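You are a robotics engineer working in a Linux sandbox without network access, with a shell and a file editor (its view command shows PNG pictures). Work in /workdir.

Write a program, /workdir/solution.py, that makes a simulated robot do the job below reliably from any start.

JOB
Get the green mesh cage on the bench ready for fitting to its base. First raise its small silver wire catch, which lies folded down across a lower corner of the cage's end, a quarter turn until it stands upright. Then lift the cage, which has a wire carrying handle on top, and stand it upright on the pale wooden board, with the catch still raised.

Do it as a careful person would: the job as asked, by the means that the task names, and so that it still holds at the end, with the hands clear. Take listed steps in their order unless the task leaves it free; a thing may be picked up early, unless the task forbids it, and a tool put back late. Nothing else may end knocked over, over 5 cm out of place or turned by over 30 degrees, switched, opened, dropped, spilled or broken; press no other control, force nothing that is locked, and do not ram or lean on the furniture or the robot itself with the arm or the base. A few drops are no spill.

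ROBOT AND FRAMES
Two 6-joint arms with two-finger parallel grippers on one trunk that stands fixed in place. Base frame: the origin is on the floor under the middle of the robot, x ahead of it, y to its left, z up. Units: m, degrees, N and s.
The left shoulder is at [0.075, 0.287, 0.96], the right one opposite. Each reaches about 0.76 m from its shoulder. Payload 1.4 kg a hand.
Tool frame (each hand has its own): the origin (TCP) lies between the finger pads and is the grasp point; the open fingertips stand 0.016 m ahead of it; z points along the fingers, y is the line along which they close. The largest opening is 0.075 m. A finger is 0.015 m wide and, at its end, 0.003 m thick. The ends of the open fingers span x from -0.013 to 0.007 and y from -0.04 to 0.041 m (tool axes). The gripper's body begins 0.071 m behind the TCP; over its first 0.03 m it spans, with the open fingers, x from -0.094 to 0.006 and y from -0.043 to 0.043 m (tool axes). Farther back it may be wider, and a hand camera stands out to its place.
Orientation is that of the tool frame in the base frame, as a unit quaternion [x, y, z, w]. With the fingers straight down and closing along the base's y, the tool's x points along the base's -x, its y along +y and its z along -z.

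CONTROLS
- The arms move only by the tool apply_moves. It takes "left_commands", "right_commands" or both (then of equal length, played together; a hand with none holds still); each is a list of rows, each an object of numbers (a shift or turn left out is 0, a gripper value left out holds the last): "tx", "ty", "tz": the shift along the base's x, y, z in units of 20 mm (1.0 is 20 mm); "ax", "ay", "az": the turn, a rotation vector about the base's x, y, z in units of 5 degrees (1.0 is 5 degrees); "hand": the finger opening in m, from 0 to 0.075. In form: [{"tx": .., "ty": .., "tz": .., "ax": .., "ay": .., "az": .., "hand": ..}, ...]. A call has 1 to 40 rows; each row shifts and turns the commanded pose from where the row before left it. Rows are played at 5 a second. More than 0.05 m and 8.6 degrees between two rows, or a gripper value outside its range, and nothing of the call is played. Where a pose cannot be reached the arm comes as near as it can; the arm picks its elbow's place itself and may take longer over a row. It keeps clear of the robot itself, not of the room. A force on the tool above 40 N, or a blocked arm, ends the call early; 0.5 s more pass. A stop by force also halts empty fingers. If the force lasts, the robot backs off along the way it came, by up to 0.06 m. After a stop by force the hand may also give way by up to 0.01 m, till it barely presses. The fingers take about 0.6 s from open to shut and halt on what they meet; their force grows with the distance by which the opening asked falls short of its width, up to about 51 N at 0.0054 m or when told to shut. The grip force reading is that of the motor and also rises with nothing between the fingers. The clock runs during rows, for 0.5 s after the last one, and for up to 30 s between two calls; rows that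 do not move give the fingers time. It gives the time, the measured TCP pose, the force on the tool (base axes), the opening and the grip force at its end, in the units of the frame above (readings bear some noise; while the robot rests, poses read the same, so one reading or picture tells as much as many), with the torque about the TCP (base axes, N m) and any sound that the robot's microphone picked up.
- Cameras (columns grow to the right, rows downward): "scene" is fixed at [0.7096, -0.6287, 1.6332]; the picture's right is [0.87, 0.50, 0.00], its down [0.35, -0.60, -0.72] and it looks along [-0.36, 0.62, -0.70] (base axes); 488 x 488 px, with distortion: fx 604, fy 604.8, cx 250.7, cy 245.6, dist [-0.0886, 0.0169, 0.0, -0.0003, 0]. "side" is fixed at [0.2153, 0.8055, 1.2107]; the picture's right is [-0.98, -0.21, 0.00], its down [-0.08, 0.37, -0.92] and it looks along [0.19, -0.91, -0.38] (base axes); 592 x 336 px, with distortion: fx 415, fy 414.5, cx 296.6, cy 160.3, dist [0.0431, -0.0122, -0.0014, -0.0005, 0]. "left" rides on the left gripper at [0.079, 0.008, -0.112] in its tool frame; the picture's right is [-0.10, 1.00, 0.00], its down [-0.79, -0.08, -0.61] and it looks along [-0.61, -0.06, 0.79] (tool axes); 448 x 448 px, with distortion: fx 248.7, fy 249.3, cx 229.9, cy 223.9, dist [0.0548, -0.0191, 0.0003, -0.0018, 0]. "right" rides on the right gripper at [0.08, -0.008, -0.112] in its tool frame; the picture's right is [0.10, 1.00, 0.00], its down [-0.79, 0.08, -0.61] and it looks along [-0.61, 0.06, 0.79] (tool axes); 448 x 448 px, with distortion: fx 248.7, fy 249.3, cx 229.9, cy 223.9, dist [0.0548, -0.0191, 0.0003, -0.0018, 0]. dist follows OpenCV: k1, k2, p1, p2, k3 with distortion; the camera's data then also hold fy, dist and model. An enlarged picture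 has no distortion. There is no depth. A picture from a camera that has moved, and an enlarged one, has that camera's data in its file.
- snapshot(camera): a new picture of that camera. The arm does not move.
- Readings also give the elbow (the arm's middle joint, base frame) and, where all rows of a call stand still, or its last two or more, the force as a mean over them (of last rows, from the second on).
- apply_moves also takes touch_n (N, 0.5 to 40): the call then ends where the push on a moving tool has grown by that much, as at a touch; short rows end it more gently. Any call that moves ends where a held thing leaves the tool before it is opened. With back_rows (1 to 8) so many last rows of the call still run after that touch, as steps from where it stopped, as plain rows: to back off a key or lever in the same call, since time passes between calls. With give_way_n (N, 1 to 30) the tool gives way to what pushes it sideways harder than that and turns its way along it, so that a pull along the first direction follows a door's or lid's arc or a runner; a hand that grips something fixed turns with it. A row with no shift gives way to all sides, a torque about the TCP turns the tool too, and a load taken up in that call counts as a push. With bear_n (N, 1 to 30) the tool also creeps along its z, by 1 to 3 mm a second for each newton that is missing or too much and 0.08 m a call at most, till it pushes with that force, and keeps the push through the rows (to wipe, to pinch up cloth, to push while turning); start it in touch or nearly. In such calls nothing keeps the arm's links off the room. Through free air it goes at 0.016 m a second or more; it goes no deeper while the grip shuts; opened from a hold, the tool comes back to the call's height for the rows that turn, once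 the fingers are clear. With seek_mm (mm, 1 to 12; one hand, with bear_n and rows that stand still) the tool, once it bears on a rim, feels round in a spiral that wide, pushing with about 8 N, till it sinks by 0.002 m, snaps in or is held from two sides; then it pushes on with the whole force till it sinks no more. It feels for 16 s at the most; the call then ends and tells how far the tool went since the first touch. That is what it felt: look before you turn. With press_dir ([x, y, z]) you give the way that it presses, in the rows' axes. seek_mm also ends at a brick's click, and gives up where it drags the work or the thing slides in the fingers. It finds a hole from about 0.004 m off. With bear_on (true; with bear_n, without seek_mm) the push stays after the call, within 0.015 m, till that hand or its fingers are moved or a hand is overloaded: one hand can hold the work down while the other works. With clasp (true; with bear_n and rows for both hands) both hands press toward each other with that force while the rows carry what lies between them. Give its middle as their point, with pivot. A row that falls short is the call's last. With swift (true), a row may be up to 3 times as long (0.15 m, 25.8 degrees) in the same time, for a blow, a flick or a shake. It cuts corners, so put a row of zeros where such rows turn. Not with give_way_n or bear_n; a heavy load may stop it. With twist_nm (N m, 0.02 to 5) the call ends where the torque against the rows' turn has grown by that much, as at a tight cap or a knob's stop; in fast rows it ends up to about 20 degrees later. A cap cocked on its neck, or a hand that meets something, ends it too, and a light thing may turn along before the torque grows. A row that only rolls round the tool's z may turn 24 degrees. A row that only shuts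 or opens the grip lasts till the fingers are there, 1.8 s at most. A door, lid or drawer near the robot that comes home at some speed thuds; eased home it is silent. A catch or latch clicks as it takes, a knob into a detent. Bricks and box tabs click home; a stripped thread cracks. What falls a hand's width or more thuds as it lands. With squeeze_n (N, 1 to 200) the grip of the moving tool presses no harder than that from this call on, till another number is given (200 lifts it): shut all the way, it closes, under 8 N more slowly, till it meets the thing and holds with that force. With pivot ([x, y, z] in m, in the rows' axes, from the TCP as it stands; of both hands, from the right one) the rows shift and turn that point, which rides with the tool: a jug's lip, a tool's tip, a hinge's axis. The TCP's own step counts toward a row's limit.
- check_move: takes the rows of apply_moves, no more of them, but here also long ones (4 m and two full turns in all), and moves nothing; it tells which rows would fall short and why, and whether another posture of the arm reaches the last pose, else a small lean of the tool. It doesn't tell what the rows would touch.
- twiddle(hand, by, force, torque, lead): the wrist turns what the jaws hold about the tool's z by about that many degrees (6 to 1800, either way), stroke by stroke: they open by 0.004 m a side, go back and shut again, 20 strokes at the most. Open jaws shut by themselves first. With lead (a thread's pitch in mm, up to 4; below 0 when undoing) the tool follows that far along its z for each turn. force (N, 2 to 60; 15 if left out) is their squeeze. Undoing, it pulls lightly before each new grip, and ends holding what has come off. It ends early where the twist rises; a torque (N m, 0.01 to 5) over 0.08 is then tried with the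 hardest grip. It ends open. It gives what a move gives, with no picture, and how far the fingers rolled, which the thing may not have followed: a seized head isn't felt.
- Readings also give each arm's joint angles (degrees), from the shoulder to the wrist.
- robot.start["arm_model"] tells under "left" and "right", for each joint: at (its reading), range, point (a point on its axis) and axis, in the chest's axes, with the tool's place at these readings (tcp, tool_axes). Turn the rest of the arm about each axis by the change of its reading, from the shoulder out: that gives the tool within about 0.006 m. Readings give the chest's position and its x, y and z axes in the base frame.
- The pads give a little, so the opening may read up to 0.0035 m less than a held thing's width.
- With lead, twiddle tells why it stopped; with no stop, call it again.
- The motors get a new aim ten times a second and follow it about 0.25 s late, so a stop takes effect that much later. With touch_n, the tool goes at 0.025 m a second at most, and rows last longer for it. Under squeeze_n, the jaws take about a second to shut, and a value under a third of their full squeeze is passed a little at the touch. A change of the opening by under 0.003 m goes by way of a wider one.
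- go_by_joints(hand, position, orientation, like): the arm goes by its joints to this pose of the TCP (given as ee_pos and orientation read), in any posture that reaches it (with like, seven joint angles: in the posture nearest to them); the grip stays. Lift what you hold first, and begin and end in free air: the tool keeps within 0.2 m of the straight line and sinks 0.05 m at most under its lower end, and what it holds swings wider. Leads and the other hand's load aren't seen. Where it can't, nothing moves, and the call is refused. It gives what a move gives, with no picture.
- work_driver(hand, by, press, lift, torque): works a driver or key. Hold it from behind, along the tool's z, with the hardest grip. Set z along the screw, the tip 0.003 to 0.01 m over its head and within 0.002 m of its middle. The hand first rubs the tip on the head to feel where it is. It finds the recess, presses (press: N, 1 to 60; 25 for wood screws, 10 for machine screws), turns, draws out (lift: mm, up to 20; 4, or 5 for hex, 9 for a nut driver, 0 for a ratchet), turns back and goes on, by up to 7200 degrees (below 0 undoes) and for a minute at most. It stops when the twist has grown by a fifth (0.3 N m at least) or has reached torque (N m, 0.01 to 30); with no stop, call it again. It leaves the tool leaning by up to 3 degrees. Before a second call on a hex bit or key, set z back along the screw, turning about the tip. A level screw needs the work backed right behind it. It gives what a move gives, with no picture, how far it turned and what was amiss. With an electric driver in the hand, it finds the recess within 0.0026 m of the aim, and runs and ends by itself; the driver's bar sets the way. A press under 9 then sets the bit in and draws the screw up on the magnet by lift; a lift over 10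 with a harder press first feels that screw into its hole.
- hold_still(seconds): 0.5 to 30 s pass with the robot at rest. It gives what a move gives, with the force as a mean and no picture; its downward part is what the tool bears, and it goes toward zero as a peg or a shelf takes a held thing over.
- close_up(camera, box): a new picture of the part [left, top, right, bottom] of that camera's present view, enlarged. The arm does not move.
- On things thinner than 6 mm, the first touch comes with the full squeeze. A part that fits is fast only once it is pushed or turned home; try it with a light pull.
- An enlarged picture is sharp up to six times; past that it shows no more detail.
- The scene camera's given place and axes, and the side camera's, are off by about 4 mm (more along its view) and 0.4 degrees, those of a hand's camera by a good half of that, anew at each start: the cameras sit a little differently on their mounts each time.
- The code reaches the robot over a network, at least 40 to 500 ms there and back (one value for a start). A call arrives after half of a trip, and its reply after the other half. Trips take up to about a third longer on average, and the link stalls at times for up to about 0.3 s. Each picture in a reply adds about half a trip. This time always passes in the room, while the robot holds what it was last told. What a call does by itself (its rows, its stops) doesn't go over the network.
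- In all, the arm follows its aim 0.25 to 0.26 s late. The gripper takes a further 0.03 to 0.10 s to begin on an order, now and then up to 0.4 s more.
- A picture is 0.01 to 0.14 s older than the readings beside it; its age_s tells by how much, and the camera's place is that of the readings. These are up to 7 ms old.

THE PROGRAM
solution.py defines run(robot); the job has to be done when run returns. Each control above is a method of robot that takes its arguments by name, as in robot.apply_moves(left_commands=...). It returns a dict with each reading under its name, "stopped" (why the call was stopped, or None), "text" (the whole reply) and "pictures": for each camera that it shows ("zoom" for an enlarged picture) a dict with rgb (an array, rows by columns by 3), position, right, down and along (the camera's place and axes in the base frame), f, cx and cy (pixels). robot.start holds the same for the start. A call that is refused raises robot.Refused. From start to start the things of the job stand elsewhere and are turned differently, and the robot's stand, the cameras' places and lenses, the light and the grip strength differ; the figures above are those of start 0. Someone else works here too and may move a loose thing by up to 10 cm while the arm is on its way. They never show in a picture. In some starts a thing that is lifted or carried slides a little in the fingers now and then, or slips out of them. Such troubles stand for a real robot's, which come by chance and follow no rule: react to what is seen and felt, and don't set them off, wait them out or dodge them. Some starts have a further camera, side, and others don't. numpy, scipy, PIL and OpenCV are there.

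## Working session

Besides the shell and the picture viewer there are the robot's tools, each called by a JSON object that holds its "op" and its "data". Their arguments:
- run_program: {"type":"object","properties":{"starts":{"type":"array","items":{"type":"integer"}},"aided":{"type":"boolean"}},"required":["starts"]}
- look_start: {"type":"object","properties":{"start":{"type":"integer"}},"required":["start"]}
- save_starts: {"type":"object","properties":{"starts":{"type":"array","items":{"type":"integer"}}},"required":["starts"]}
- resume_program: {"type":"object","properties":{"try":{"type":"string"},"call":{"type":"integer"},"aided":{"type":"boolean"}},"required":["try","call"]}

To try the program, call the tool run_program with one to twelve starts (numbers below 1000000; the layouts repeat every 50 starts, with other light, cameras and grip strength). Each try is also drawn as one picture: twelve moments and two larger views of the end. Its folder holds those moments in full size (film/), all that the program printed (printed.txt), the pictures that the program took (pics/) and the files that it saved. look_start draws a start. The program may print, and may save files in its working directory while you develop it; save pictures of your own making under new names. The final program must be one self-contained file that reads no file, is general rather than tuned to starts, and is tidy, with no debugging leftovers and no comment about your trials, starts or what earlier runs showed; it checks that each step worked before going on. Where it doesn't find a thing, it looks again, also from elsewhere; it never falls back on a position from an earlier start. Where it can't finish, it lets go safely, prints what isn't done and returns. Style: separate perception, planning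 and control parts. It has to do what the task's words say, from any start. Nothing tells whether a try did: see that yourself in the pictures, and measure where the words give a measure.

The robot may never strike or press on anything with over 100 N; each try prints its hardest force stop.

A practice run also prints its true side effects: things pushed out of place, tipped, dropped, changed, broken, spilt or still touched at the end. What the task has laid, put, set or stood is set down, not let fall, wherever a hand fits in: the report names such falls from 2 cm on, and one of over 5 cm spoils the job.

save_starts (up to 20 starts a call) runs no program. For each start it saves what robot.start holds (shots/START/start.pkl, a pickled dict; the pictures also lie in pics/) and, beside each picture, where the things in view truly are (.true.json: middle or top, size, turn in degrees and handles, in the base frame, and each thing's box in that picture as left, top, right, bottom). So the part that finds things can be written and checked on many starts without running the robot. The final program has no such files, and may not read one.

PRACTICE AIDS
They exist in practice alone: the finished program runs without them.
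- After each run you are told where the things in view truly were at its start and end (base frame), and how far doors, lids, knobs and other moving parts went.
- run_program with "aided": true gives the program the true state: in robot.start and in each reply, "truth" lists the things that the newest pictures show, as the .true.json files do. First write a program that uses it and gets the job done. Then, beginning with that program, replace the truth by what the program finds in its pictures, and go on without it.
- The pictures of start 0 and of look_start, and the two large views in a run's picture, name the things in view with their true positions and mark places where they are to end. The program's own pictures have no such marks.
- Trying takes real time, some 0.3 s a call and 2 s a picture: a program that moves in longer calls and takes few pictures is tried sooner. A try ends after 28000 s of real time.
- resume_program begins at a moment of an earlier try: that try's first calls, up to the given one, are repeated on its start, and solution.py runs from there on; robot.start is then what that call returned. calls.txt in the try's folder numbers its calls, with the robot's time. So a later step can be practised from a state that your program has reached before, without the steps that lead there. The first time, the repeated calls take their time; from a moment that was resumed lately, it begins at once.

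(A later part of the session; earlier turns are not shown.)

```bash
cd /workdir && wc -l src/*.py dev/logwrap.py && cat src/00_head.py src/10_things.py src/20_perception.py
```

```text
   87 src/00_head.py
  106 src/10_things.py
  317 src/20_perception.py
   86 src/22_board.py
   25 src/24_fingers.py
   68 src/26_camera.py
   81 src/30_arm.py
   80 src/35_room.py
  115 src/40_strokes.py
  119 src/45_carry.py
   71 src/60_control.py
  303 src/70_job.py
   45 dev/logwrap.py
 1503 total
"""Raise the catch of the mesh cage, then stand the cage on the wooden board."""
import collections
import dataclasses
import functools
import itertools

import cv2
import numpy as np
from scipy import ndimage
from scipy.spatial import ConvexHull
from scipy.spatial.transform import Rotation

# ======================================================================================
# Geometry: poses are 4 x 4 matrices; lengths in metres, angles in degrees
# ======================================================================================

X, Y, Z = np.eye(3)


def unit(v):
    v = np.asarray(v, float)
    return v / (np.linalg.norm(v, axis=-1, keepdims=True) + 1e-12)


def turn(rotvec):
    return Rotation.from_rotvec(np.asarray(rotvec, float), degrees=True).as_matrix()


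def rotvec_of(matrix):
    return Rotation.from_matrix(matrix).as_rotvec(degrees=True)


def pose(rotation=np.eye(3), position=(0.0, 0.0, 0.0)):
    out = np.zeros(np.broadcast_shapes(np.shape(rotation)[:-2], np.shape(position)[:-1]) + (4, 4))
    out[..., :3, :3], out[..., :3, 3], out[..., 3, 3] = rotation, position, 1
    return out


def level_pose(x, y, z, yaw):
    return pose(turn(Z * yaw), (x, y, z))


def inverse(p):
    return pose(p[:3, :3].T, -p[:3, :3].T @ p[:3, 3])


def apply(p, points):
    return np.asarray(points) @ p[:3, :3].T + p[:3, 3]


def shifted(p, by):
    return pose(position=by) @ p


def yaw_of(p):
    return np.degrees(np.arctan2(p[1, 0] - p[0, 1], p[0, 0] + p[1, 1]))


def tilt_of(p):
    return np.degrees(np.arccos(np.clip(p[2, 2], -1, 1)))


def wrap(angle, period=360.0):
    return (angle + period / 2) % period - period / 2


def gap(a, b):
    """The shift and the turn that lead from pose a to pose b."""
    return b[:3, 3] - a[:3, 3], rotvec_of(b[:3, :3] @ a[:3, :3].T)


def distance(a, b):
    shift, rotvec = gap(a, b)
    return np.linalg.norm(shift), np.linalg.norm(rotvec)


def blend(a, b, share):
    shift, rotvec = gap(a, b)
    return pose(turn(rotvec * share) @ a[:3, :3], a[:3, 3] + shift * share)


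def between(a, b, step, step_turn):
    """Evenly spaced poses after a, up to and with b."""
    length, angle = distance(a, b)
    count = max(1, int(np.ceil(max(length / step, angle / step_turn))))
    return [blend(a, b, (i + 1) / count) for i in range(count)]


# ======================================================================================
# The things. Cage frame: origin in the middle of its floor, y from the flap to the back, z up.
# Board frame: origin in the middle of its top, y along its length.
# ======================================================================================

BENCH_Z = 0.8
WORK_AREA = ((0.15, 0.85), (-0.55, 0.60))
BOARD_HALF = np.array([0.07, 0.12])
BOARD_THICKNESS = 0.015
BOARD_BLOCK = ((*-BOARD_HALF, -BOARD_THICKNESS), (*BOARD_HALF, 0.0))

PITCH = 0.0127
CAGE_HALF = np.array([5 * PITCH, 9 * PITCH])
CAGE_FLOOR, CAGE_ROOF = 0.0006, 0.1022
FLAP_Y = -0.1173
HANDLE = np.array([0.0, 0.0, 0.1346])
CATCH_PIVOT = np.array([0.069, -0.1218, 0.030])
CATCH_LENGTH = 0.027
CATCH_STRIP = ((-0.028, -0.0008, -0.004), (0.004, 0.0008, 0.004))
CATCH_TAB = ((-0.028, -0.0132, -0.004), (-0.026, -0.0008, 0.004))

# A finger at several depths z of the tool frame: (z, x of its sloping back, thickness).
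FINGER_SECTIONS = ((0.016, -0.005, 0.002), (0.008, -0.012, 0.0035), (0.0, -0.019, 0.005),
                   (-0.009, -0.027, 0.0065), (-0.022, -0.041, 0.012), (-0.035, -0.055, 0.018),
                   (-0.044, -0.075, 0.022), (-0.052, -0.094, 0.025))


class Wires:
    """Points along straight wires, each with its wire's direction and the way to its neighbour."""

    def __init__(self, segments, spacing):
        rows = []
        for a, b, neighbour in np.array(segments, float):
            count = max(1, round(np.linalg.norm(b - a) / spacing))
            rows += [(a + (i + 0.5) / count * (b - a), unit(b - a), neighbour) for i in range(count)]
        self.points, self.directions, self.neighbours = np.array(rows).transpose(1, 0, 2)


def mesh_segments(axis):
    """The green wires that run along one axis of the cage."""
    (w, l), low, high = CAGE_HALF, CAGE_FLOOR, CAGE_ROOF
    xs, ys, zs = np.linspace(-w, w, 11), np.linspace(-l, l, 19)[1:], np.linspace(low, high, 9)[1:-1]
    walls, ends, lids = (-w, w), (FLAP_Y, l), (low, high)
    if axis == 0:
        return ([((-w, y, z), (w, y, z), PITCH * Y) for y in ys for z in lids]
                + [((-w, y, z), (w, y, z), PITCH * Z) for y in ends for z in zs])
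    if axis == 1:
        return ([((x, -l, z), (x, l, z), PITCH * X) for x in xs for z in lids]
                + [((x, -l, z), (x, l, z), PITCH * Z) for x in walls for z in zs])
    return ([((x, y, low), (x, y, high), PITCH * Y) for x in walls for y in ys]
            + [((x, y, low), (x, y, high), PITCH * X) for x in xs[1:-1] for y in ends])


def chain(*corners):
    return [(a, b, np.zeros(3)) for a, b in zip(corners[:-1], corners[1:])]


def block_edges(block, eye):
    """The edges of a block, given by two opposite corners, that can be seen from the eye."""
    block = np.array(block)
    facing = np.array([eye < block[0], eye > block[1]])
    segments = []
    for axis, i, j in itertools.product(range(3), (0, 1), (0, 1)):
        u, v = (axis + 1) % 3, (axis + 2) % 3
        if facing[i, u] or facing[j, v]:
            ends = block.copy()
            ends[:, u], ends[:, v] = block[i, u], block[j, v]
            segments += chain(*ends)
    return segments


def silver_segments():
    """The flap's frame, its pull and the carrying handle."""
    w, y, roof, top = CAGE_HALF[0], FLAP_Y, CAGE_ROOF, HANDLE[2]
    return (chain((-w, y, 0.005), (w, y, 0.005), (w, y, roof), (-w, y, roof), (-w, y, 0.005))
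            + chain((-0.02, y, 0.0254), (-0.02, -0.139, 0.0254), (0.02, -0.139, 0.0254), (0.02, y, 0.0254))
            + chain((0, -0.04, roof), (0, -0.04, 0.127), (0, -0.032, top),
                    (0, 0.032, top), (0, 0.04, 0.127), (0, 0.04, roof)))


def gripper_parts(opening):
    """The corners of the gripper's convex parts, in the tool frame."""
    wide = 0.025 + opening / 2
    parts = [list(itertools.product((-0.094, 0.0065), (-wide, wide), (-0.052, -0.07))),
             list(itertools.product((-0.094, -0.004), (-0.049, 0.049), (-0.062, -0.085))),
             list(itertools.product((-0.075, -0.012), (-0.04, 0.04), (-0.085, -0.16)))]
    for way, pair in itertools.product((-1, 1), zip(FINGER_SECTIONS, FINGER_SECTIONS[1:])):
        parts.append([(x, way * (opening / 2 + y), z) for z, back, thick in pair
                      for x in (back, 0.0065) for y in (0, thick)])
    return parts


def finger_outline(opening):
    """The edges of the two fingers' ends as a hand camera sees them, in the tool frame."""
    profile = ((0.0065, 0.0063, -0.009), (0.0065, 0.0045, 0.0), (0.0065, 0.002, 0.016),
               (0.0065, 0.0, 0.016), (-0.005, 0.0, 0.016), (-0.023, 0.0, -0.0045))
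    return Wires(sum((chain(*[(x, way * (opening / 2 + 0.0004 + y), z) for x, y, z in profile])
                      for way in (-1, 1)), []), 0.001)


MESH_BY_AXIS = [Wires(mesh_segments(axis), 1.7 * PITCH) for axis in range(3)]
MESH = Wires(sum((mesh_segments(axis) for axis in range(3)), []), PITCH / 2)
SPARSE_MESH = Wires(sum((mesh_segments(axis) for axis in range(3)), []), PITCH)
SILVER = Wires(silver_segments(), 0.004)


# ======================================================================================
# Perception
# ======================================================================================

BINS = 16


def direction_bins(along):
    return np.rint(np.arctan2(along[:, 1], along[:, 0]) * BINS / np.pi).astype(int) % BINS


def highest_peaks(scores, apart, count):
    peaks = np.argwhere(scores == ndimage.maximum_filter(scores, apart))
    return peaks[np.argsort(-scores[tuple(peaks.T)])[:count]]


def ridge_maps(image, across, along):
    """For each of BINS line directions, how much each pixel looks like a bright line (-1 to 1)."""
    reach = int(np.ceil(2.5 * along))
    u, v = np.meshgrid(*2 * [np.arange(-reach, reach + 1.0)])
    maps = []
    for angle in np.arange(BINS) * np.pi / BINS:
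        a = (u * np.cos(angle) + v * np.sin(angle)) / along
        b = (v * np.cos(angle) - u * np.sin(angle)) / across
        bell = np.exp(-0.5 * (a * a + b * b))
        kernel = (1 - b * b) * bell
        kernel = (kernel - bell * kernel.sum() / bell.sum()) / bell.sum()
        maps.append(cv2.filter2D(image, -1, kernel.astype(np.float32)))
    maps = np.array(maps)
    level = np.sqrt(cv2.GaussianBlur((maps * maps).mean(0), (0, 0), 3 * along))
    return maps / (np.abs(maps) + level + 0.015)


def edge_maps(image, blur, faint):
    """For each of BINS line directions, how much each pixel looks like a step in colour (0 to 1)."""
    smooth = cv2.GaussianBlur(image, (0, 0), blur)
    du, dv = (cv2.Sobel(smooth, -1, *order) / 8 for order in ((1, 0), (0, 1)))
    uu, uv, vv = ((a * b).sum(-1) for a, b in ((du, du), (du, dv), (dv, dv)))
    level = np.sqrt(cv2.GaussianBlur(uu + vv, (0, 0), 3 * blur)) + faint
    angles = np.arange(BINS, dtype=np.float32) * np.float32(np.pi / BINS)
    across = np.sqrt([np.maximum(uu * s * s - 2 * uv * s * c + vv * c * c, 0)
                      for s, c in zip(np.sin(angles), np.cos(angles))])
    return np.maximum(across - np.roll(across, BINS // 2, 0), 0) / (1.5 * level)


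class View:
    """One picture with its camera."""

    def __init__(self, picture):
        self.rgb = np.asarray(picture["rgb"])
        self.height, self.width = self.rgb.shape[:2]
        axes = np.column_stack([picture[key] for key in ("right", "down", "along")])
        self.camera = pose(Rotation.from_matrix(axes).as_matrix(), picture["position"])
        self.focal = np.array([picture["f"], picture.get("fy", picture["f"])], float)
        self.centre = np.array([picture["cx"], picture["cy"]], float)
        self.distortion = np.array(picture.get("dist", np.zeros(5)), float)
        self.log = np.log(self.rgb.astype(np.float32) + 12)
        self.clear = np.pad(np.ones((self.height - 4, self.width - 4), np.uint8), 2)

    def hide(self, points):
        """Leave out the part of the picture that a convex body with these corners covers."""
        hull = cv2.convexHull(np.rint(self.project(points)).astype(np.int32))
        cv2.fillConvexPoly(self.clear, hull, 0)
        cv2.polylines(self.clear, [hull], True, 0, 4)

    def green(self):
        return ridge_maps(self.log[..., 1] - 2 * self.log[..., 0], 1.0, 2.5) * self.clear

    def silver(self):
        return ridge_maps(1.5 * self.log[..., 2] - 0.5 * self.log[..., 0], 1.8, 3.5) * self.clear

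    def edges(self):
        return edge_maps(self.log, 0.8, 0.04) * self.clear

    def plain(self):
        """The picture without its thin lines."""
        return cv2.medianBlur(self.log, 5)

    def broad_edges(self):
        return edge_maps(self.plain, 1.2, 0.08) * self.clear

    def pixels(self, local):
        """The pixels of points given in the camera's frame."""
        depth = np.maximum(local[..., 2], 0.01)
        x, y = np.clip(local[..., 0] / depth, -1.5, 1.5), np.clip(local[..., 1] / depth, -1.5, 1.5)
        if self.distortion.any():
            k1, k2, p1, p2, k3 = self.distortion
            r2 = np.minimum(x * x + y * y, 2.0)
            radial = 1 + r2 * (k1 + r2 * (k2 + r2 * k3))
            x, y = (x * radial + 2 * p1 * x * y + p2 * (r2 + 2 * x * x),
                    y * radial + 2 * p2 * x * y + p1 * (r2 + 2 * y * y))
        return np.stack([x, y], -1) * self.focal + self.centre

    def project(self, points):
        return self.pixels(apply(inverse(self.camera), points))

    def rays(self, pixels):
        """Unit rays through the pixels, in base axes."""
        matrix = np.array([[self.focal[0], 0, self.centre[0]], [0, self.focal[1], self.centre[1]], Z])
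        flat = cv2.undistortPoints(np.asarray(pixels, float).reshape(-1, 1, 2), matrix, self.distortion)
        return unit(np.column_stack([flat[:, 0], np.ones(len(flat))])) @ self.camera[:3, :3].T

    def inside(self, pixels):
        index = np.clip(np.rint(pixels), 0, [self.width - 1, self.height - 1]).astype(int)
        return self.clear[index[..., 1], index[..., 0]] > 0

    def trace(self, wires, thing):
        """The wires' points in the camera's frame, their pixels, normals, direction bins and weights.

        Wires that are seen end-on, or crowded against their neighbours, count for less."""
        relative = inverse(self.camera) @ thing
        local = apply(relative, wires.points)
        pixels = self.pixels(local)
        along, across = ((self.pixels(local + 0.01 * way @ relative[:3, :3].T) - pixels) / 0.01
                         for way in (PITCH * wires.directions, wires.neighbours))
        normals = unit(np.column_stack([-along[:, 1], along[:, 0]]))
        room = np.where(wires.neighbours.any(1), np.abs((across * normals).sum(1)), np.inf)
        weights = np.minimum(np.linalg.norm(along, axis=1), 25) * np.clip((room - 1.5) / 5, 0.01, 1)
        return local, pixels, normals, direction_bins(along), weights * (local[:, 2] > 0.02) + 1e-9

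    def sample(self, maps, bins, pixels):
        """Interpolated map values; pixels has the shape (rows, len(bins), 2)."""
        u = np.clip(pixels[..., 0], 0, self.width - 1)
        v = np.clip(pixels[..., 1], 0, self.height - 1) + bins * self.height
        return cv2.remap(maps.reshape(-1, self.width), u.astype(np.float32), v.astype(np.float32),
                         cv2.INTER_LINEAR)

    def match(self, maps, wires, thing, shifts=np.zeros((1, 3))):
        """The mean line response along the wires for each shift of the thing in its own axes."""
        local, pixels, _, bins, weights = self.trace(wires, thing)
        weights = weights / max(weights[self.inside(pixels)].sum(), 0.25 * weights.sum())
        moves = (shifts @ (self.camera[:3, :3].T @ thing[:3, :3]).T).astype(np.float32)
        local = local.astype(np.float32)
        return np.concatenate([
            self.sample(maps, bins, self.pixels(local + moves[i:i + 64, None])) @ weights
            for i in range(0, len(moves), 64)])

    def pixel_jacobian(self, local, pixels, normals, about):
        """Pixel motion along the normals per unit turn about a point and per unit shift."""
        slope = np.column_stack([((self.pixels(local + 1e-5 * axis) - pixels) * normals).sum(1)
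                                 for axis in np.eye(3)]) / 1e-5
        return np.column_stack([np.cross(local - about, slope), slope])

    def nudged(self, thing, step, about):
        """The thing after a small turn (radians) about a point and a shift, in camera axes."""
        rotation = Rotation.from_rotvec(step[:3]).as_matrix()
        move = pose(rotation, about - rotation @ about + step[3:])
        return self.camera @ move @ inverse(self.camera) @ thing


def cage_score(view, cage, shifts=np.zeros((1, 3))):
    return (view.match(view.green, SPARSE_MESH, cage, shifts)
            + 0.05 * view.match(view.silver, SILVER, cage, shifts))


def polish_cage(view, cage, rounds, wires=MESH):
    """Climb to the pose at which the model's wires lie on the picture's lines."""
    for _ in range(rounds):
        traced = view.trace(wires, cage)
        seen = view.inside(traced[1])
        if seen.sum() < 100:
            break
        local, pixels, normals, bins, weights = (column[seen] for column in traced)
        before, on, after = view.sample(view.green, bins,
                                        pixels + np.array([-0.7, 0, 0.7])[:, None, None] * normals)
        about = local.mean(0)
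        jacobian = view.pixel_jacobian(local, pixels, normals, about)
        sharpness = max(np.average(2 * on - before - after, weights=weights) / 0.49, 0.06)
        weighted = jacobian.T * weights
        step = np.linalg.lstsq(weighted @ jacobian, weighted @ (after - before) / 1.4)[0] / sharpness
        size = np.sqrt(np.average((jacobian @ step) ** 2, weights=weights))
        cage = view.nudged(cage, step * min(1.0, 0.7 / max(size, 1e-9)), about)
        if size < 0.01:
            break
    return cage


def settle_cells(view, cage, reach=3):
    """The mesh repeats itself: try shifts by whole cells and keep the best."""
    cells = np.arange(-reach, reach + 1)
    shifts = PITCH * np.array([s for s in itertools.product(cells, cells, cells)
                               if np.count_nonzero(s) < 2 or np.abs(s).max() < 2])
    for _ in range(4):
        shift = shifts[cage_score(view, cage, shifts).argmax()]
        if not shift.any():
            break
        cage = polish_cage(view, cage @ pose(position=shift), 8, SPARSE_MESH)
    return cage


def cage_corners(cage, margin=0.0):
    (w, l), top = CAGE_HALF + margin, CAGE_ROOF + margin
    return apply(cage, list(itertools.product((-w, w), (-l, l), (-margin, top))))


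def line_up(view, pixels, axes, ticks):
    """How sharply the lines along axes[0] stack up when that axis is turned about the other two."""
    rays = view.rays(pixels)
    along = view.project(view.camera[:3, 3] + rays + 1e-3 * axes[0]) - view.project(view.camera[:3, 3] + rays)
    response = view.green[direction_bins(along), pixels[:, 1], pixels[:, 0]]
    keep = np.nonzero((response > 0.4) & (np.abs(rays @ axes[0]) < 0.95))[0]
    if len(keep) < 50:
        return np.zeros((len(ticks), len(ticks)))
    keep = np.random.default_rng(0).permutation(keep)[:3000]
    a, b, c = (rays[keep] @ axes.T).T.astype(np.float32)
    middle = np.arctan2(c.mean(), b.mean())
    count = int(2 * np.pi * view.focal[0])
    cos, sin = np.cos(ticks).astype(np.float32), np.sin(ticks).astype(np.float32)
    sharpness = []
    for i in range(len(ticks)):
        a1, c1 = a * cos[i] - c * sin[i], c * cos[i] + a * sin[i]
        around = np.arctan2(c1, b * cos[:, None] - a1 * sin[:, None])
        cell = ((around - middle + np.pi) % (2 * np.pi) * view.focal[0]).astype(int) % count
        cell -= cell.min()
        width = cell.max() + 1
        stack = np.bincount((cell + width * np.arange(len(ticks))[:, None]).ravel(),
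                            minlength=width * len(ticks)).reshape(-1, width).astype(np.float32)
        fine, coarse = (cv2.GaussianBlur(stack, (15, 1), sigma) for sigma in (0.7, 2.5))
        sharpness.append(((fine - coarse) ** 2 / (coarse + 2)).sum(1))
    return np.array(sharpness)


def align_axes(view, cage, doubt):
    """Turn the cage about the camera until its axes agree with the directions of the seen wires."""
    region = np.zeros((view.height, view.width), np.uint8)
    outline = view.project(cage_corners(cage, 0.01)).astype(np.int32)
    cv2.fillConvexPoly(region, cv2.convexHull(outline), 1)
    pixels = np.argwhere(region & (view.green.max(0) > 0.4))[:, ::-1]
    if len(pixels) < 200:
        return cage
    ticks = np.arange(-doubt, doubt + 0.1, 0.33)
    x, y, z = (line_up(view, pixels, np.roll(cage[:3, :3].T, -axis, 0), np.radians(ticks))
               for axis in range(3))
    total = ndimage.gaussian_filter(x[None] + y.T[:, None] + z[:, :, None], 0.7)
    rotation = turn(cage[:3, :3] @ ticks[list(np.unravel_index(total.argmax(), total.shape))])
    eye = view.camera[:3, 3]
    return pose(rotation, eye - rotation @ eye) @ cage


def shift_candidates(view, cage, doubt, count):
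    """The best places of the cage within doubt of the given one, its turn being known."""
    step = np.clip(1.3 * np.linalg.norm(cage[:3, 3] - view.camera[:3, 3]) / view.focal[0], 8e-4, 2e-3)
    ticks = np.arange(-doubt, doubt + step / 2, step)
    total = 0
    for axis, wires in enumerate(MESH_BY_AXIS):
        grid = np.meshgrid(*[[0.0] if i == axis else ticks for i in range(3)], indexing="ij")
        scores = view.match(view.green, wires, cage, np.stack(grid, -1).reshape(-1, 3))
        total = total + len(wires.points) * scores.reshape(grid[0].shape)
    return [cage @ pose(position=ticks[peak]) for peak in highest_peaks(total, 5, count)]


def best_cage(view, candidates):
    polished = [polish_cage(view, cage, 10, SPARSE_MESH) for cage in candidates]
    polished.sort(key=lambda cage: -cage_score(view, cage)[0])
    settled = [settle_cells(view, cage) for cage in polished[:2]]
    return polish_cage(view, max(settled, key=lambda cage: cage_score(view, cage)[0]), 12)


def cage_evidence(view, cage):
    """The mean response of the green wires that are in sight."""
    return view.match(view.green, SPARSE_MESH, cage)[0]


def track_cage(view, guess):
    """The cage's pose in this view, given a guess that is off by about half a cell at most."""
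    def merit(cage):
        shift, angle = distance(guess, cage)
        return cage_score(view, cage)[0] - 2 * shift - 0.01 * angle

    polished = [polish_cage(view, cage, 10, SPARSE_MESH) for cage in shift_candidates(view, guess, 0.009, 6)]
    return polish_cage(view, max(polished, key=merit), 12)


def fit_cage(view, guess, doubt, turn_doubt):
    """The cage's pose in this view, given a guess that may be off by doubt and turn_doubt."""
    return best_cage(view, shift_candidates(view, align_axes(view, guess, turn_doubt), doubt, 8)
                     + shift_candidates(view, guess, doubt, 5))


def plan_view(view, image, height, cell):
    """The image as seen from above on the level plane at that height, over the work area."""
    xs, ys = (np.arange(low, high, cell) for low, high in WORK_AREA)
    x, y = np.meshgrid(xs, ys)
    pixels = view.project(np.dstack([x, y, np.full_like(x, height)])).astype(np.float32)
    return cv2.remap(image, pixels[..., 0], pixels[..., 1], cv2.INTER_LINEAR), xs, ys


def spot_cage(view, floor, count=6):
    """Likely level poses of a cage standing anywhere at that height, by the grid of its roof."""
    cell = 0.002
    lines = np.maximum(view.green, 0).max(0)
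    lines -= cv2.GaussianBlur(lines, (0, 0), 5)
    planes = [plan_view(view, lines, floor + z, cell) for z in (CAGE_ROOF, CAGE_FLOOR)]
    _, xs, ys = planes[0]
    u, v = np.meshgrid(*2 * [np.arange(-66, 67) * cell])
    yaws = np.arange(0, 180, 1.5)
    best, best_yaw = np.full(planes[0][0].shape, -np.inf), np.zeros(planes[0][0].shape)
    both = planes[0][0] + 0.5 * planes[1][0]
    for yaw in yaws:
        c, s = np.cos(np.radians(yaw)), np.sin(np.radians(yaw))
        a, b = u * c + v * s, v * c - u * s
        grid = np.cos(2 * np.pi * a / PITCH) + np.cos(2 * np.pi * b / PITCH)
        grid *= (np.abs(a) < CAGE_HALF[0] + PITCH / 2) & (np.abs(b) < CAGE_HALF[1] + PITCH / 2)
        score = cv2.filter2D(both, -1, grid.astype(np.float32), borderType=cv2.BORDER_CONSTANT)
        best_yaw[score > best] = yaw
        best = np.maximum(best, score)
    cages = [level_pose(xs[column], ys[row], floor, best_yaw[row, column] + quarter)
             for row, column in highest_peaks(best, 5, 150) for quarter in (0, 90)]
    return sorted(cages, key=lambda cage: -view.match(view.green, SPARSE_MESH, cage)[0])[:count]
```

```bash
cd /workdir && cat src/22_board.py src/24_fingers.py src/26_camera.py
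```

```text
def board_outline(view, board):
    return Wires(block_edges(BOARD_BLOCK, apply(inverse(board), view.camera[:3, 3])), 0.004)


def spot_board(view, count=4):
    """Likely poses of the board anywhere on the bench, as a pale rectangle of its size."""
    cell, height = 0.004, BENCH_Z + BOARD_THICKNESS
    plan, xs, ys = plan_view(view, view.log[..., 1], height, cell)
    seen = cv2.erode(plan_view(view, view.clear, height, cell)[0], np.ones((7, 7)))
    plan = cv2.GaussianBlur(cv2.medianBlur(plan, 5), (0, 0), 1)
    slopes = np.array([cv2.Sobel(plan, -1, *order) / 8 * seen for order in ((1, 0), (0, 1))])
    slopes /= np.hypot(*slopes) + 0.06
    u, v = np.meshgrid(*2 * [np.arange(-38, 39) * cell])
    yaws = np.arange(0, 180, 3.0)
    scores = []
    for yaw in np.radians(yaws):
        a, b = u * np.cos(yaw) + v * np.sin(yaw), v * np.cos(yaw) - u * np.sin(yaw)
        depth = np.minimum(BOARD_HALF[0] - np.abs(a), BOARD_HALF[1] - np.abs(b))
        kernels = np.gradient(np.clip(depth / cell + 0.8, 0, 1).astype(np.float32))[::-1]
        scores.append(sum(cv2.filter2D(slope, -1, kernel, borderType=cv2.BORDER_CONSTANT)
                          for slope, kernel in zip(slopes, kernels)))
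    best, best_yaw = np.max(scores, 0), yaws[np.argmax(scores, 0)]
    return [level_pose(xs[column], ys[row], height, best_yaw[row, column])
            for row, column in highest_peaks(best, 11, count)]


def fit_board(view, board, doubt=0.012, turn_doubt=4.0):
    """The pose near the given one at which the board's edges lie on those of the picture."""
    outline = board_outline(view, board)
    for reach, turn_reach, count in ((doubt, turn_doubt, 17), (doubt / 6, turn_doubt / 6, 9)):
        ticks, yaws = np.linspace(-reach, reach, count), np.linspace(-turn_reach, turn_reach, count)
        shifts = np.array(list(itertools.product(ticks, ticks, [0.0])))
        scores = np.array([view.match(view.broad_edges, outline, board @ pose(turn(Z * yaw)), shifts)
                           for yaw in yaws])
        i, j = np.unravel_index(scores.argmax(), scores.shape)
        board = board @ pose(turn(Z * yaws[i])) @ pose(position=shifts[j])
    return board


def board_evidence(view, board):
    """The share of the rim, of what is in the picture, that is paler inside than outside."""
    (w, l) = BOARD_HALF
    rim = Wires(chain((w, l, 0), (w, -l, 0), (-w, -l, 0), (-w, l, 0), (w, l, 0)), 0.005)
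    outward = np.cross(Z, rim.directions)
    drop = BOARD_THICKNESS * (dot(apply(inverse(board), view.camera[:3, 3]) - rim.points, outward) > 0)
    inner = view.project(apply(board, rim.points - 0.005 * outward))
    outer = view.project(apply(board, rim.points + 0.005 * outward - drop[:, None] * Z))
    seen = view.inside(inner) & view.inside(outer)
    inside, outside = view.sample(view.plain[None, ..., 1], 0, np.array([inner, outer]))
    return (seen & (inside - outside > 0.12)).sum() / max(seen.sum(), 0.6 * len(seen))


CATCH_ANGLES = np.arange(0, 90.1, 2.5)


def catch_scores(view, cage):
    """For each of CATCH_ANGLES, how well the catch's outline lies on edges of the picture."""
    ticks = np.arange(-2, 3) * 0.0003
    play = np.array(list(itertools.product(ticks, ticks, [0.0]))) @ view.camera[:3, :3].T
    scores = []
    for angle in CATCH_ANGLES:
        catch = cage @ pose(turn(Y * angle), CATCH_PIVOT)
        eye = apply(inverse(catch), view.camera[:3, 3])
        scores.append(np.mean([view.match(view.edges, Wires(block_edges(block, eye), 0.001), catch,
                                          play @ catch[:3, :3])
                               for block in (CATCH_STRIP, CATCH_TAB)], 0).max())
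    return np.array(scores)


def find_board(view, known):
    """The board's pose, or None if it is not clearly in view; known is a list of former poses."""
    fits = [fit_board(view, guess) for guess in known + spot_board(view)]
    board = max(fits, key=lambda fit: board_evidence(view, fit)
                + view.match(view.broad_edges, board_outline(view, fit), fit)[0])
    return board if board_evidence(view, board) > 0.8 else None


def face_flap(view, cage):
    """Of the fitted cage and the same turned end for end, the one that has the flap where it is."""
    def merit(option):
        return (cage_evidence(view, option) + 0.2 * view.match(view.silver, SILVER, option)[0]
                + 0.5 * catch_scores(view, option).max())

    return max((cage, best_cage(view, shift_candidates(view, cage @ pose(turn(Z * 180)), 0.006, 2))), key=merit)


class Mount:
    """Where a hand camera truly sits on its gripper, learnt from the fingers in its pictures."""

    def __init__(self, nominal):
        self.nominal = nominal
        across, along = np.arange(-14, 15) * 0.0005, np.arange(-8, 9) * 0.001
        self.shifts = np.array(list(itertools.product(across, across, along))) @ nominal[:3, :3].T
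        self.votes = -0.002 * dot(self.shifts, self.shifts) / 0.003 ** 2

    def learn(self, view, opening):
        tool = view.camera @ inverse(self.nominal)
        self.votes += view.match(view.edges, finger_outline(opening), tool, self.shifts)

    @property
    def pose(self):
        return shifted(self.nominal, -self.shifts[self.votes.argmax()])

    def view(self, picture, tool, opening):
        view = View(picture)
        view.camera = tool @ self.pose
        for part in gripper_parts(opening):
            view.hide(apply(tool, part))
        return view


SEEN = 0.22


class Camera:
    """A camera at rest that overlooks the bench, with a correction for the error in its pose."""

    def __init__(self, robot, name):
        self.robot, self.name = robot, name
        self.correction = pose()
        self.calibrated = False
        self.picture = robot.start["pictures"][name]

    def view(self, picture):
        view = View(picture)
        view.camera = self.correction @ view.camera
        return view

    def look(self):
        self.picture = self.robot.snapshot(camera=self.name)["pictures"][self.name]
        return self.view(self.picture)

    def zoom(self, points):
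        """An enlarged view that holds as much of these points as the camera sees."""
        whole = self.view(self.picture)
        size = np.array([whole.width, whole.height])
        pixels = np.clip(whole.project(points), 0, size)
        half = (size - 2) / 2 * np.clip((np.ptp(pixels, axis=0) / size).max(), 1 / 6, 1)
        middle = np.clip((pixels.min(0) + pixels.max(0)) / 2, half, size - 1 - half)
        box = [int(value) for value in (*(middle - half), *(middle + half))]
        return self.view(self.robot.close_up(camera=self.name, box=box)["pictures"]["zoom"])

    def sight_cage(self, guess, doubt=0.02, turn_doubt=5):
        """An enlarged view, the cage's pose in it near the guess, and the evidence for that pose."""
        view = self.zoom(cage_corners(guess, 0.02))
        cage = fit_cage(view, guess, doubt, turn_doubt)
        return view, cage, cage_evidence(view, cage)

    def find_cage(self, known):
        """The cage's pose anywhere in view, or None; known is a list of former poses."""
        whole = self.look()
        for guess in [best_cage(whole, spot_cage(whole, BENCH_Z + BOARD_THICKNESS / 3))] + known:
            view, cage, evidence = self.sight_cage(guess, 0.03, 8)
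            if evidence > SEEN + 0.08:
                return face_flap(view, cage)
        return None

    def catch_scores(self, cage):
        """The evidence for each of CATCH_ANGLES, or None if the catch's end is not in view."""
        view = self.zoom(apply(cage, CATCH_PIVOT + 0.04 * Y) + 0.115 * np.vstack([np.eye(3), -np.eye(3)]))
        cage = track_cage(view, cage)
        if cage_evidence(view, cage) < SEEN or not view.inside(view.project(apply(cage, CATCH_PIVOT))):
            return None
        return catch_scores(view, cage)

    def calibrate(self, seen, actual):
        self.correction = actual @ inverse(seen) @ self.correction
        self.calibrated = True

    def level(self, cage, floor):
        """Correct this camera so that the cage, as it sees it, stands level at that height."""
        eye = self.view(self.picture).camera[:3, 3]
        rotation = turn(unit(np.cross(cage[:3, 2], Z)) * tilt_of(cage))
        levelled = pose(rotation, eye - rotation @ eye) @ cage
        levelled[2, 3] = floor
        self.calibrate(cage, levelled)
        return levelled
```

```bash
cd /workdir && cat src/30_arm.py src/35_room.py src/40_strokes.py
```

```text
# ======================================================================================
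# Planning
# ======================================================================================

def dot(a, b):
    return (a * b).sum(-1)


class ArmModel:
    """Closed-form kinematics of one arm: swivel, three pitch joints, wrist yaw and roll."""

    def __init__(self, start, side):
        model = start["arm_model"][side]
        joints = [0, 1, 3, 4, 5, 6]
        chest = np.array(start["chest position"], float)
        point = np.array(model["point"])[joints] + chest
        axis = np.array(model["axis"])[joints]
        at = np.array(model["at"])[joints]
        self.side = side
        self.limits = np.array(model["range"])[joints]
        self.mirror = np.sign(axis[0, 2])
        self.base = np.array([point[0, 0], point[0, 1], point[1, 2]])
        self.offset = np.linalg.norm(point[1] - self.base)
        self.upper = np.linalg.norm(point[2] - point[1])
        self.fore = np.linalg.norm(point[3] - point[2])
        outward = unit(point[1] - self.base)
        forearm = point[3] - point[2]
        self.bend = np.degrees(np.arctan2(forearm @ outward, forearm[2])) - at[1] - at[2]
        wrist = point[5] + axis[5] * ((point[4] - point[5]) @ axis[5])
        self.link = np.linalg.norm(wrist - point[3])
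        tool = Rotation.from_quat(start[side + "_orientation"]).as_matrix()
        self.wrist_in_tool = tool.T @ (wrist - chest - np.array(model["tcp"]))

    def solve(self, tools):
        """For tool poses: joint angles, the chain (shoulder, elbow, pitch joint, wrist) and slack.

        The slack is what is left to the nearest joint limit or to the stretched arm, in degrees."""
        wrist = tools[..., :3, :3] @ self.wrist_in_tool + tools[..., :3, 3]
        outward = unit((wrist - self.base) * [1, 1, 0])
        across = np.cross(Z, outward)
        ahead = tools[..., :3, 2]
        link = unit(ahead - across * dot(ahead, across)[..., None])
        shoulder = self.base + self.offset * outward
        pitch_joint = wrist - self.link * link
        span = pitch_joint - shoulder
        cosine = np.clip((dot(span, span) - self.upper ** 2 - self.fore ** 2)
                         / (2 * self.upper * self.fore), -1, 1)
        fold = np.arccos(cosine)
        lean = (np.arctan2(dot(span, outward), span[..., 2])
                - np.arctan2(self.fore * np.sin(fold), self.upper + self.fore * cosine))
        under = np.cross(across, link)
        swivel, lean_deg, fold_deg, pitch, yaw, roll = np.degrees([
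            np.arctan2(outward[..., 1], outward[..., 0]), lean, fold,
            np.arctan2(dot(link, outward), link[..., 2]) % (2 * np.pi), np.arcsin(dot(ahead, across)),
            np.arctan2(-dot(under, tools[..., :3, 1]), dot(under, tools[..., :3, 0]))])
        elbow_angle = fold_deg - self.bend
        angles = np.stack([self.mirror * swivel, lean_deg, elbow_angle, pitch - lean_deg - elbow_angle,
                           90 - self.mirror * yaw, self.mirror * roll], -1)
        elbow = shoulder + self.upper * (np.sin(lean)[..., None] * outward + np.cos(lean)[..., None] * Z)
        slack = np.minimum(np.minimum(angles - self.limits[:, 0], self.limits[:, 1] - angles).min(-1),
                           500 * (self.upper + self.fore - np.linalg.norm(span, axis=-1)) - 2)
        return angles, np.stack([shoulder, elbow, pitch_joint, wrist], -2), slack

    def forward(self, angles):
        """The tool poses at these joint angles."""
        swivel, lean, elbow, pitch, yaw, roll = np.radians(np.moveaxis(angles, -1, 0))[..., None]
        swivel, yaw, roll = self.mirror * swivel, self.mirror * (np.pi / 2 - yaw), self.mirror * roll
        outward = np.cos(swivel) * X + np.sin(swivel) * Y
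        across = np.cross(Z, outward)
        upper, fore, link = (np.sin(a) * outward + np.cos(a) * Z
                             for a in (lean, lean + elbow + np.radians(self.bend), lean + elbow + pitch))
        ahead, under = np.cos(yaw) * link + np.sin(yaw) * across, np.cross(across, link)
        x = np.cos(roll) * under + np.sin(roll) * np.cross(ahead, under)
        rotation = np.stack([x, np.cross(ahead, x), ahead], -1)
        wrist = self.base + self.offset * outward + self.upper * upper + self.fore * fore + self.link * link
        return pose(rotation, wrist - rotation @ self.wrist_in_tool)

    def slack(self, tools):
        return self.solve(tools)[2]


def hand_spheres(opening):
    """Spheres (x, y, z, radius) that cover the gripper and its camera, in the tool frame."""
    spheres = []
    for z, back, thick in FINGER_SECTIONS:
        spheres += [(x, way * (opening / 2 + thick), z, 0) for way in (-1, 1)
                    for x in np.linspace(back, 0.0065, 2 if z >= 0 else 3)]
    spheres += [(x, y, z, 0) for x in (-0.094, -0.044, 0.0065) for y in (-0.046, 0, 0.046)
                for z in (-0.062, -0.09)]
    spheres += [(-0.044, 0, z, 0.032) for z in (-0.12, -0.16)]
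    spheres += [(0.089, 0, -0.122, 0.02), (0.055, 0, -0.122, 0.012), (0.025, 0, -0.122, 0.012)]
    return np.array(spheres)


class Box:
    def __init__(self, frame, low, high):
        self.into = inverse(frame @ pose(position=np.add(low, high) / 2))
        self.half = np.subtract(high, low) / 2

    def distance(self, points):
        flat = self.into[:3, :3] @ points.reshape(-1, 3).T + self.into[:3, 3:]
        beyond = np.abs(flat) - self.half[:, None]
        outside = np.sqrt((np.maximum(beyond, 0) ** 2).sum(0))
        return (outside + np.minimum(beyond.max(0), 0)).reshape(points.shape[:-1])


STAND = [Box(pose(), (-0.1, -0.43, 0.8), (0.165, 0.43, 0.9)),
         Box(pose(), (-0.08, -0.04, 0.8), (0.0, 0.04, 2.0))]


def cage_boxes(cage):
    """The cage's body, its pull, its handle and the surface that it stands on."""
    return [Box(cage, (-0.065, -0.119, 0), (0.065, 0.115, 0.1035)),
            Box(cage, (-0.021, -0.14, 0.024), (0.021, -0.118, 0.027)),
            Box(cage, (-0.002, -0.041, 0.1), (0.002, 0.041, 0.136)),
            Box(cage, (-1, -1, -1), (1, 1, 0))]


def board_box(board):
    return Box(board, *BOARD_BLOCK)


def hand_room(tools, boxes, opening):
    """The room to spare between the hand and the boxes; parts far from the fingertips need more."""
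    spheres = hand_spheres(opening)
    points = spheres[:, :3] @ np.swapaxes(tools[..., :3, :3], -1, -2) + tools[..., None, :3, 3]
    needed = spheres[:, 3] + 0.003 + 0.04 * np.linalg.norm(spheres[:, :3], axis=1)
    return (np.min([box.distance(points) for box in boxes], 0) - needed).min(-1)


def arm_room(chains, boxes):
    """The room to spare between forearm and wrist and the boxes."""
    shares = np.array([(0, 0.5, 0.5, 0), (0, 0.25, 0.75, 0), (0, 0, 1, 0), (0, 0, 0, 1)])
    return np.min([box.distance(shares @ chains) for box in boxes], 0).min(-1) - 0.065


def plan_transit(model, start, goal, boxes, opening):
    """Tool poses along a smooth path in the joints that gives the boxes a wide berth, or None."""
    ends = np.array([start, goal])
    first, last = model.solve(ends)[0]
    spare = np.minimum(hand_room(ends, boxes, opening), 0.035) - 0.003
    low, high = np.minimum(model.limits[:, 0] + 6, np.minimum(first, last)), np.maximum(
        model.limits[:, 1] - 6, np.maximum(first, last))

    def joints(bulge, count):
        share = np.linspace(0, 1, count)[:, None]
        return np.clip(first + share * (last - first) + 4 * share * (1 - share) * bulge, low, high)

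    random = np.random.default_rng(0)
    for size in (0, 3, 6, 10, 15, 20, 30, 45):
        bulges = random.normal(size=(24 if size else 1, 1, 6)) * size
        tools = model.forward(joints(bulges, 24))
        away = np.linalg.norm(tools[..., None, :3, 3] - ends[:, :3, 3], axis=-1)
        wanted = np.minimum((spare + 0.15 * away).min(-1), 0.04)
        room = np.minimum(hand_room(tools, boxes, opening) - wanted,
                          arm_room(model.solve(tools)[1], boxes) + 0.01).min(-1)
        if room.max() >= 0:
            return list(model.forward(joints(bulges[room.argmax()], 200)))
    return None


RAISED = 92.0
PINCH_OPENING = 0.02
TAB_IN_TOOL = np.array([0.0, 0.0, 0.0095])
FINGERTIP_CORNERS = np.array([(-0.005, 0, 0.016), (0.0065, 0, 0.016)])


@dataclasses.dataclass(frozen=True)
class Pinch:
    """A way to hold the tab of the catch: by its faces (skew 0) or by its edges (skew near -90).

    The hand twists with the catch, as a push sideways would slide the light cage along."""
    skew: float
    pitch: float
    camera_below: bool

    @property
    def by_faces(self):
        return self.skew == 0

    def tool(self, angles):
        """The tool's poses in the cage's frame with the catch at these angles."""
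        rotation = turn(-X * self.pitch) @ turn(Y * 180 * self.camera_below) @ np.column_stack([Z, X, Y])
        rotation = turn(Y * self.skew) @ rotation
        position = -X * CATCH_LENGTH - rotation @ TAB_IN_TOOL
        position[1] = -0.0035 - (FINGERTIP_CORNERS @ rotation[1]).max()
        return pose(turn(np.multiply.outer(angles, Y)), CATCH_PIVOT) @ pose(rotation, position)

    def angle(self, tool, expected):
        """The catch's angle, given the pose in the cage's frame of the tool that holds its tab."""
        angles = expected + np.arange(-40, 40, 0.5)
        strips = turn(np.outer(angles, Y)) @ -X
        if self.by_faces:
            return angles[np.abs(strips @ tool[:3, 1]).argmax()]
        return angles[np.abs((CATCH_PIVOT + CATCH_LENGTH * strips - tool[:3, 3]) @ tool[:3, 1]).argmin()]


PINCHES = [Pinch(skew, pitch, pitch < 45) for skew in (0, -103, -90, -76)
           for pitch in (26, 33, 40, 50, 56, 63, 70, 77, 85)]
Stroke = collections.namedtuple("Stroke", "side pinch end")


@functools.lru_cache
def pinch_table(angle):
    """Angles on the way up; for each pinch the poses on and before the tab, and how awkward they are.

    A low camera sees less of the cage than a high one, and least when it leans toward the pull."""
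    angles = np.linspace(angle, RAISED, max(2, round((RAISED - angle) / 5) + 1))
    tools = np.array([pinch.tool(angles) for pinch in PINCHES])
    tools = np.stack([tools, shifted(tools, -0.025 * Y)], 2)
    room = hand_room(tools, cage_boxes(pose()), PINCH_OPENING).min(-1)
    awkward = np.array([abs(wrap(pinch.skew, 90)) / 40
                        + pinch.camera_below * (0.15 + np.maximum(-40 - pinch.skew - angles, 0) / 15)
                        for pinch in PINCHES])
    return angles, tools, np.where((room > 0) & (awkward < 1.6), awkward + 0.2 * (room < 0.002), np.inf)


def plan_strokes(models, cages, boxes, angle, least_slack, ready=None):
    """The cost and the strokes that best raise the catch from this angle; (inf, []) if none do.

    cages holds the cage's pose as each arm knows it; ready is a stroke that an arm is poised for."""
    angles, tools, awkward = pinch_table(angle)
    strain = {}
    for side, cage in cages.items():
        _, chains, slack = models[side].solve(cage @ tools)
        slack = slack.min(-1)
        free = np.isfinite(awkward) & (slack > least_slack)
        if free.any():
            free[free] = np.minimum(hand_room(cage @ tools[free], boxes, PINCH_OPENING),
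                                    arm_room(chains[free], boxes + cage_boxes(cage))).min(-1) > 0
        strain[side] = np.where(free, 8 / np.clip(slack, 1, 25) + awkward, np.inf)
    best = {len(angles) - 1: [(0.0, [])]}
    for begin in reversed(range(len(angles) - 1)):
        best[begin] = []
        for side in cages:
            worst = np.maximum.accumulate(strain[side][:, begin:], 1) + 1
            if begin == 0 and ready and ready.side == side:
                worst[PINCHES.index(ready.pinch)] -= 0.7
            best[begin].append(min(
                ((worst[:, end - begin].min() + cost + bool(rest and rest[0].side != side),
                  [Stroke(side, PINCHES[worst[:, end - begin].argmin()], angles[end])] + rest)
                 for end in range(begin + 1, len(angles)) for cost, rest in best[end]),
                key=lambda plan: plan[0]))
    cost, strokes = min(best[0], key=lambda plan: plan[0])
    return cost, strokes if np.isfinite(cost) else []


def plan_standoff(model, tool, way, boxes, opening):
    """A pose back along way from the tool's that has room for the errors of an unchecked move."""
    aside = unit(np.cross(way, Z))
    shifts = np.array([back * way + up * Z + side * aside for back in (0.025, 0.04, 0.055)
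                       for up in (0, 0.02, 0.04, 0.06) for side in (-0.025, 0, 0.025)])
    tools = shifted(tool, shifts)
    merit = (np.minimum(hand_room(tools, boxes, opening), 0.035) - 0.1 * np.linalg.norm(shifts, axis=1)
             + 0.01 * np.minimum(model.slack(tools) - 4, 0))
    return tools[merit.argmax()]


def twist_path(cage, tool, by):
    """Tool poses that swing a held tab about the catch's pivot, easing rather than pressing the cage."""
    shares = np.linspace(0, 1, 13)[1:]
    pivot = cage @ pose(position=CATCH_PIVOT)
    path = pivot @ pose(turn(np.outer(shares * by, Y))) @ inverse(pivot) @ tool
    return shifted(path, np.outer(np.sin(np.pi * shares), Z) * min(abs(by) / 45, 1) * 0.002)


def lookout_poses(model):
    """Poses from which the hand's camera overlooks the bench."""
    return model.forward(np.array([(swivel, -5, 95, 70, 90, 0) for swivel in (35.0, 10.0, 55.0)]))


def rest_pose(model):
    """The arm drawn in and swung out to its own side."""
    return model.forward(np.array([-70.0, 0.0, 90.0, 75.0, 90.0, 0.0]))
```

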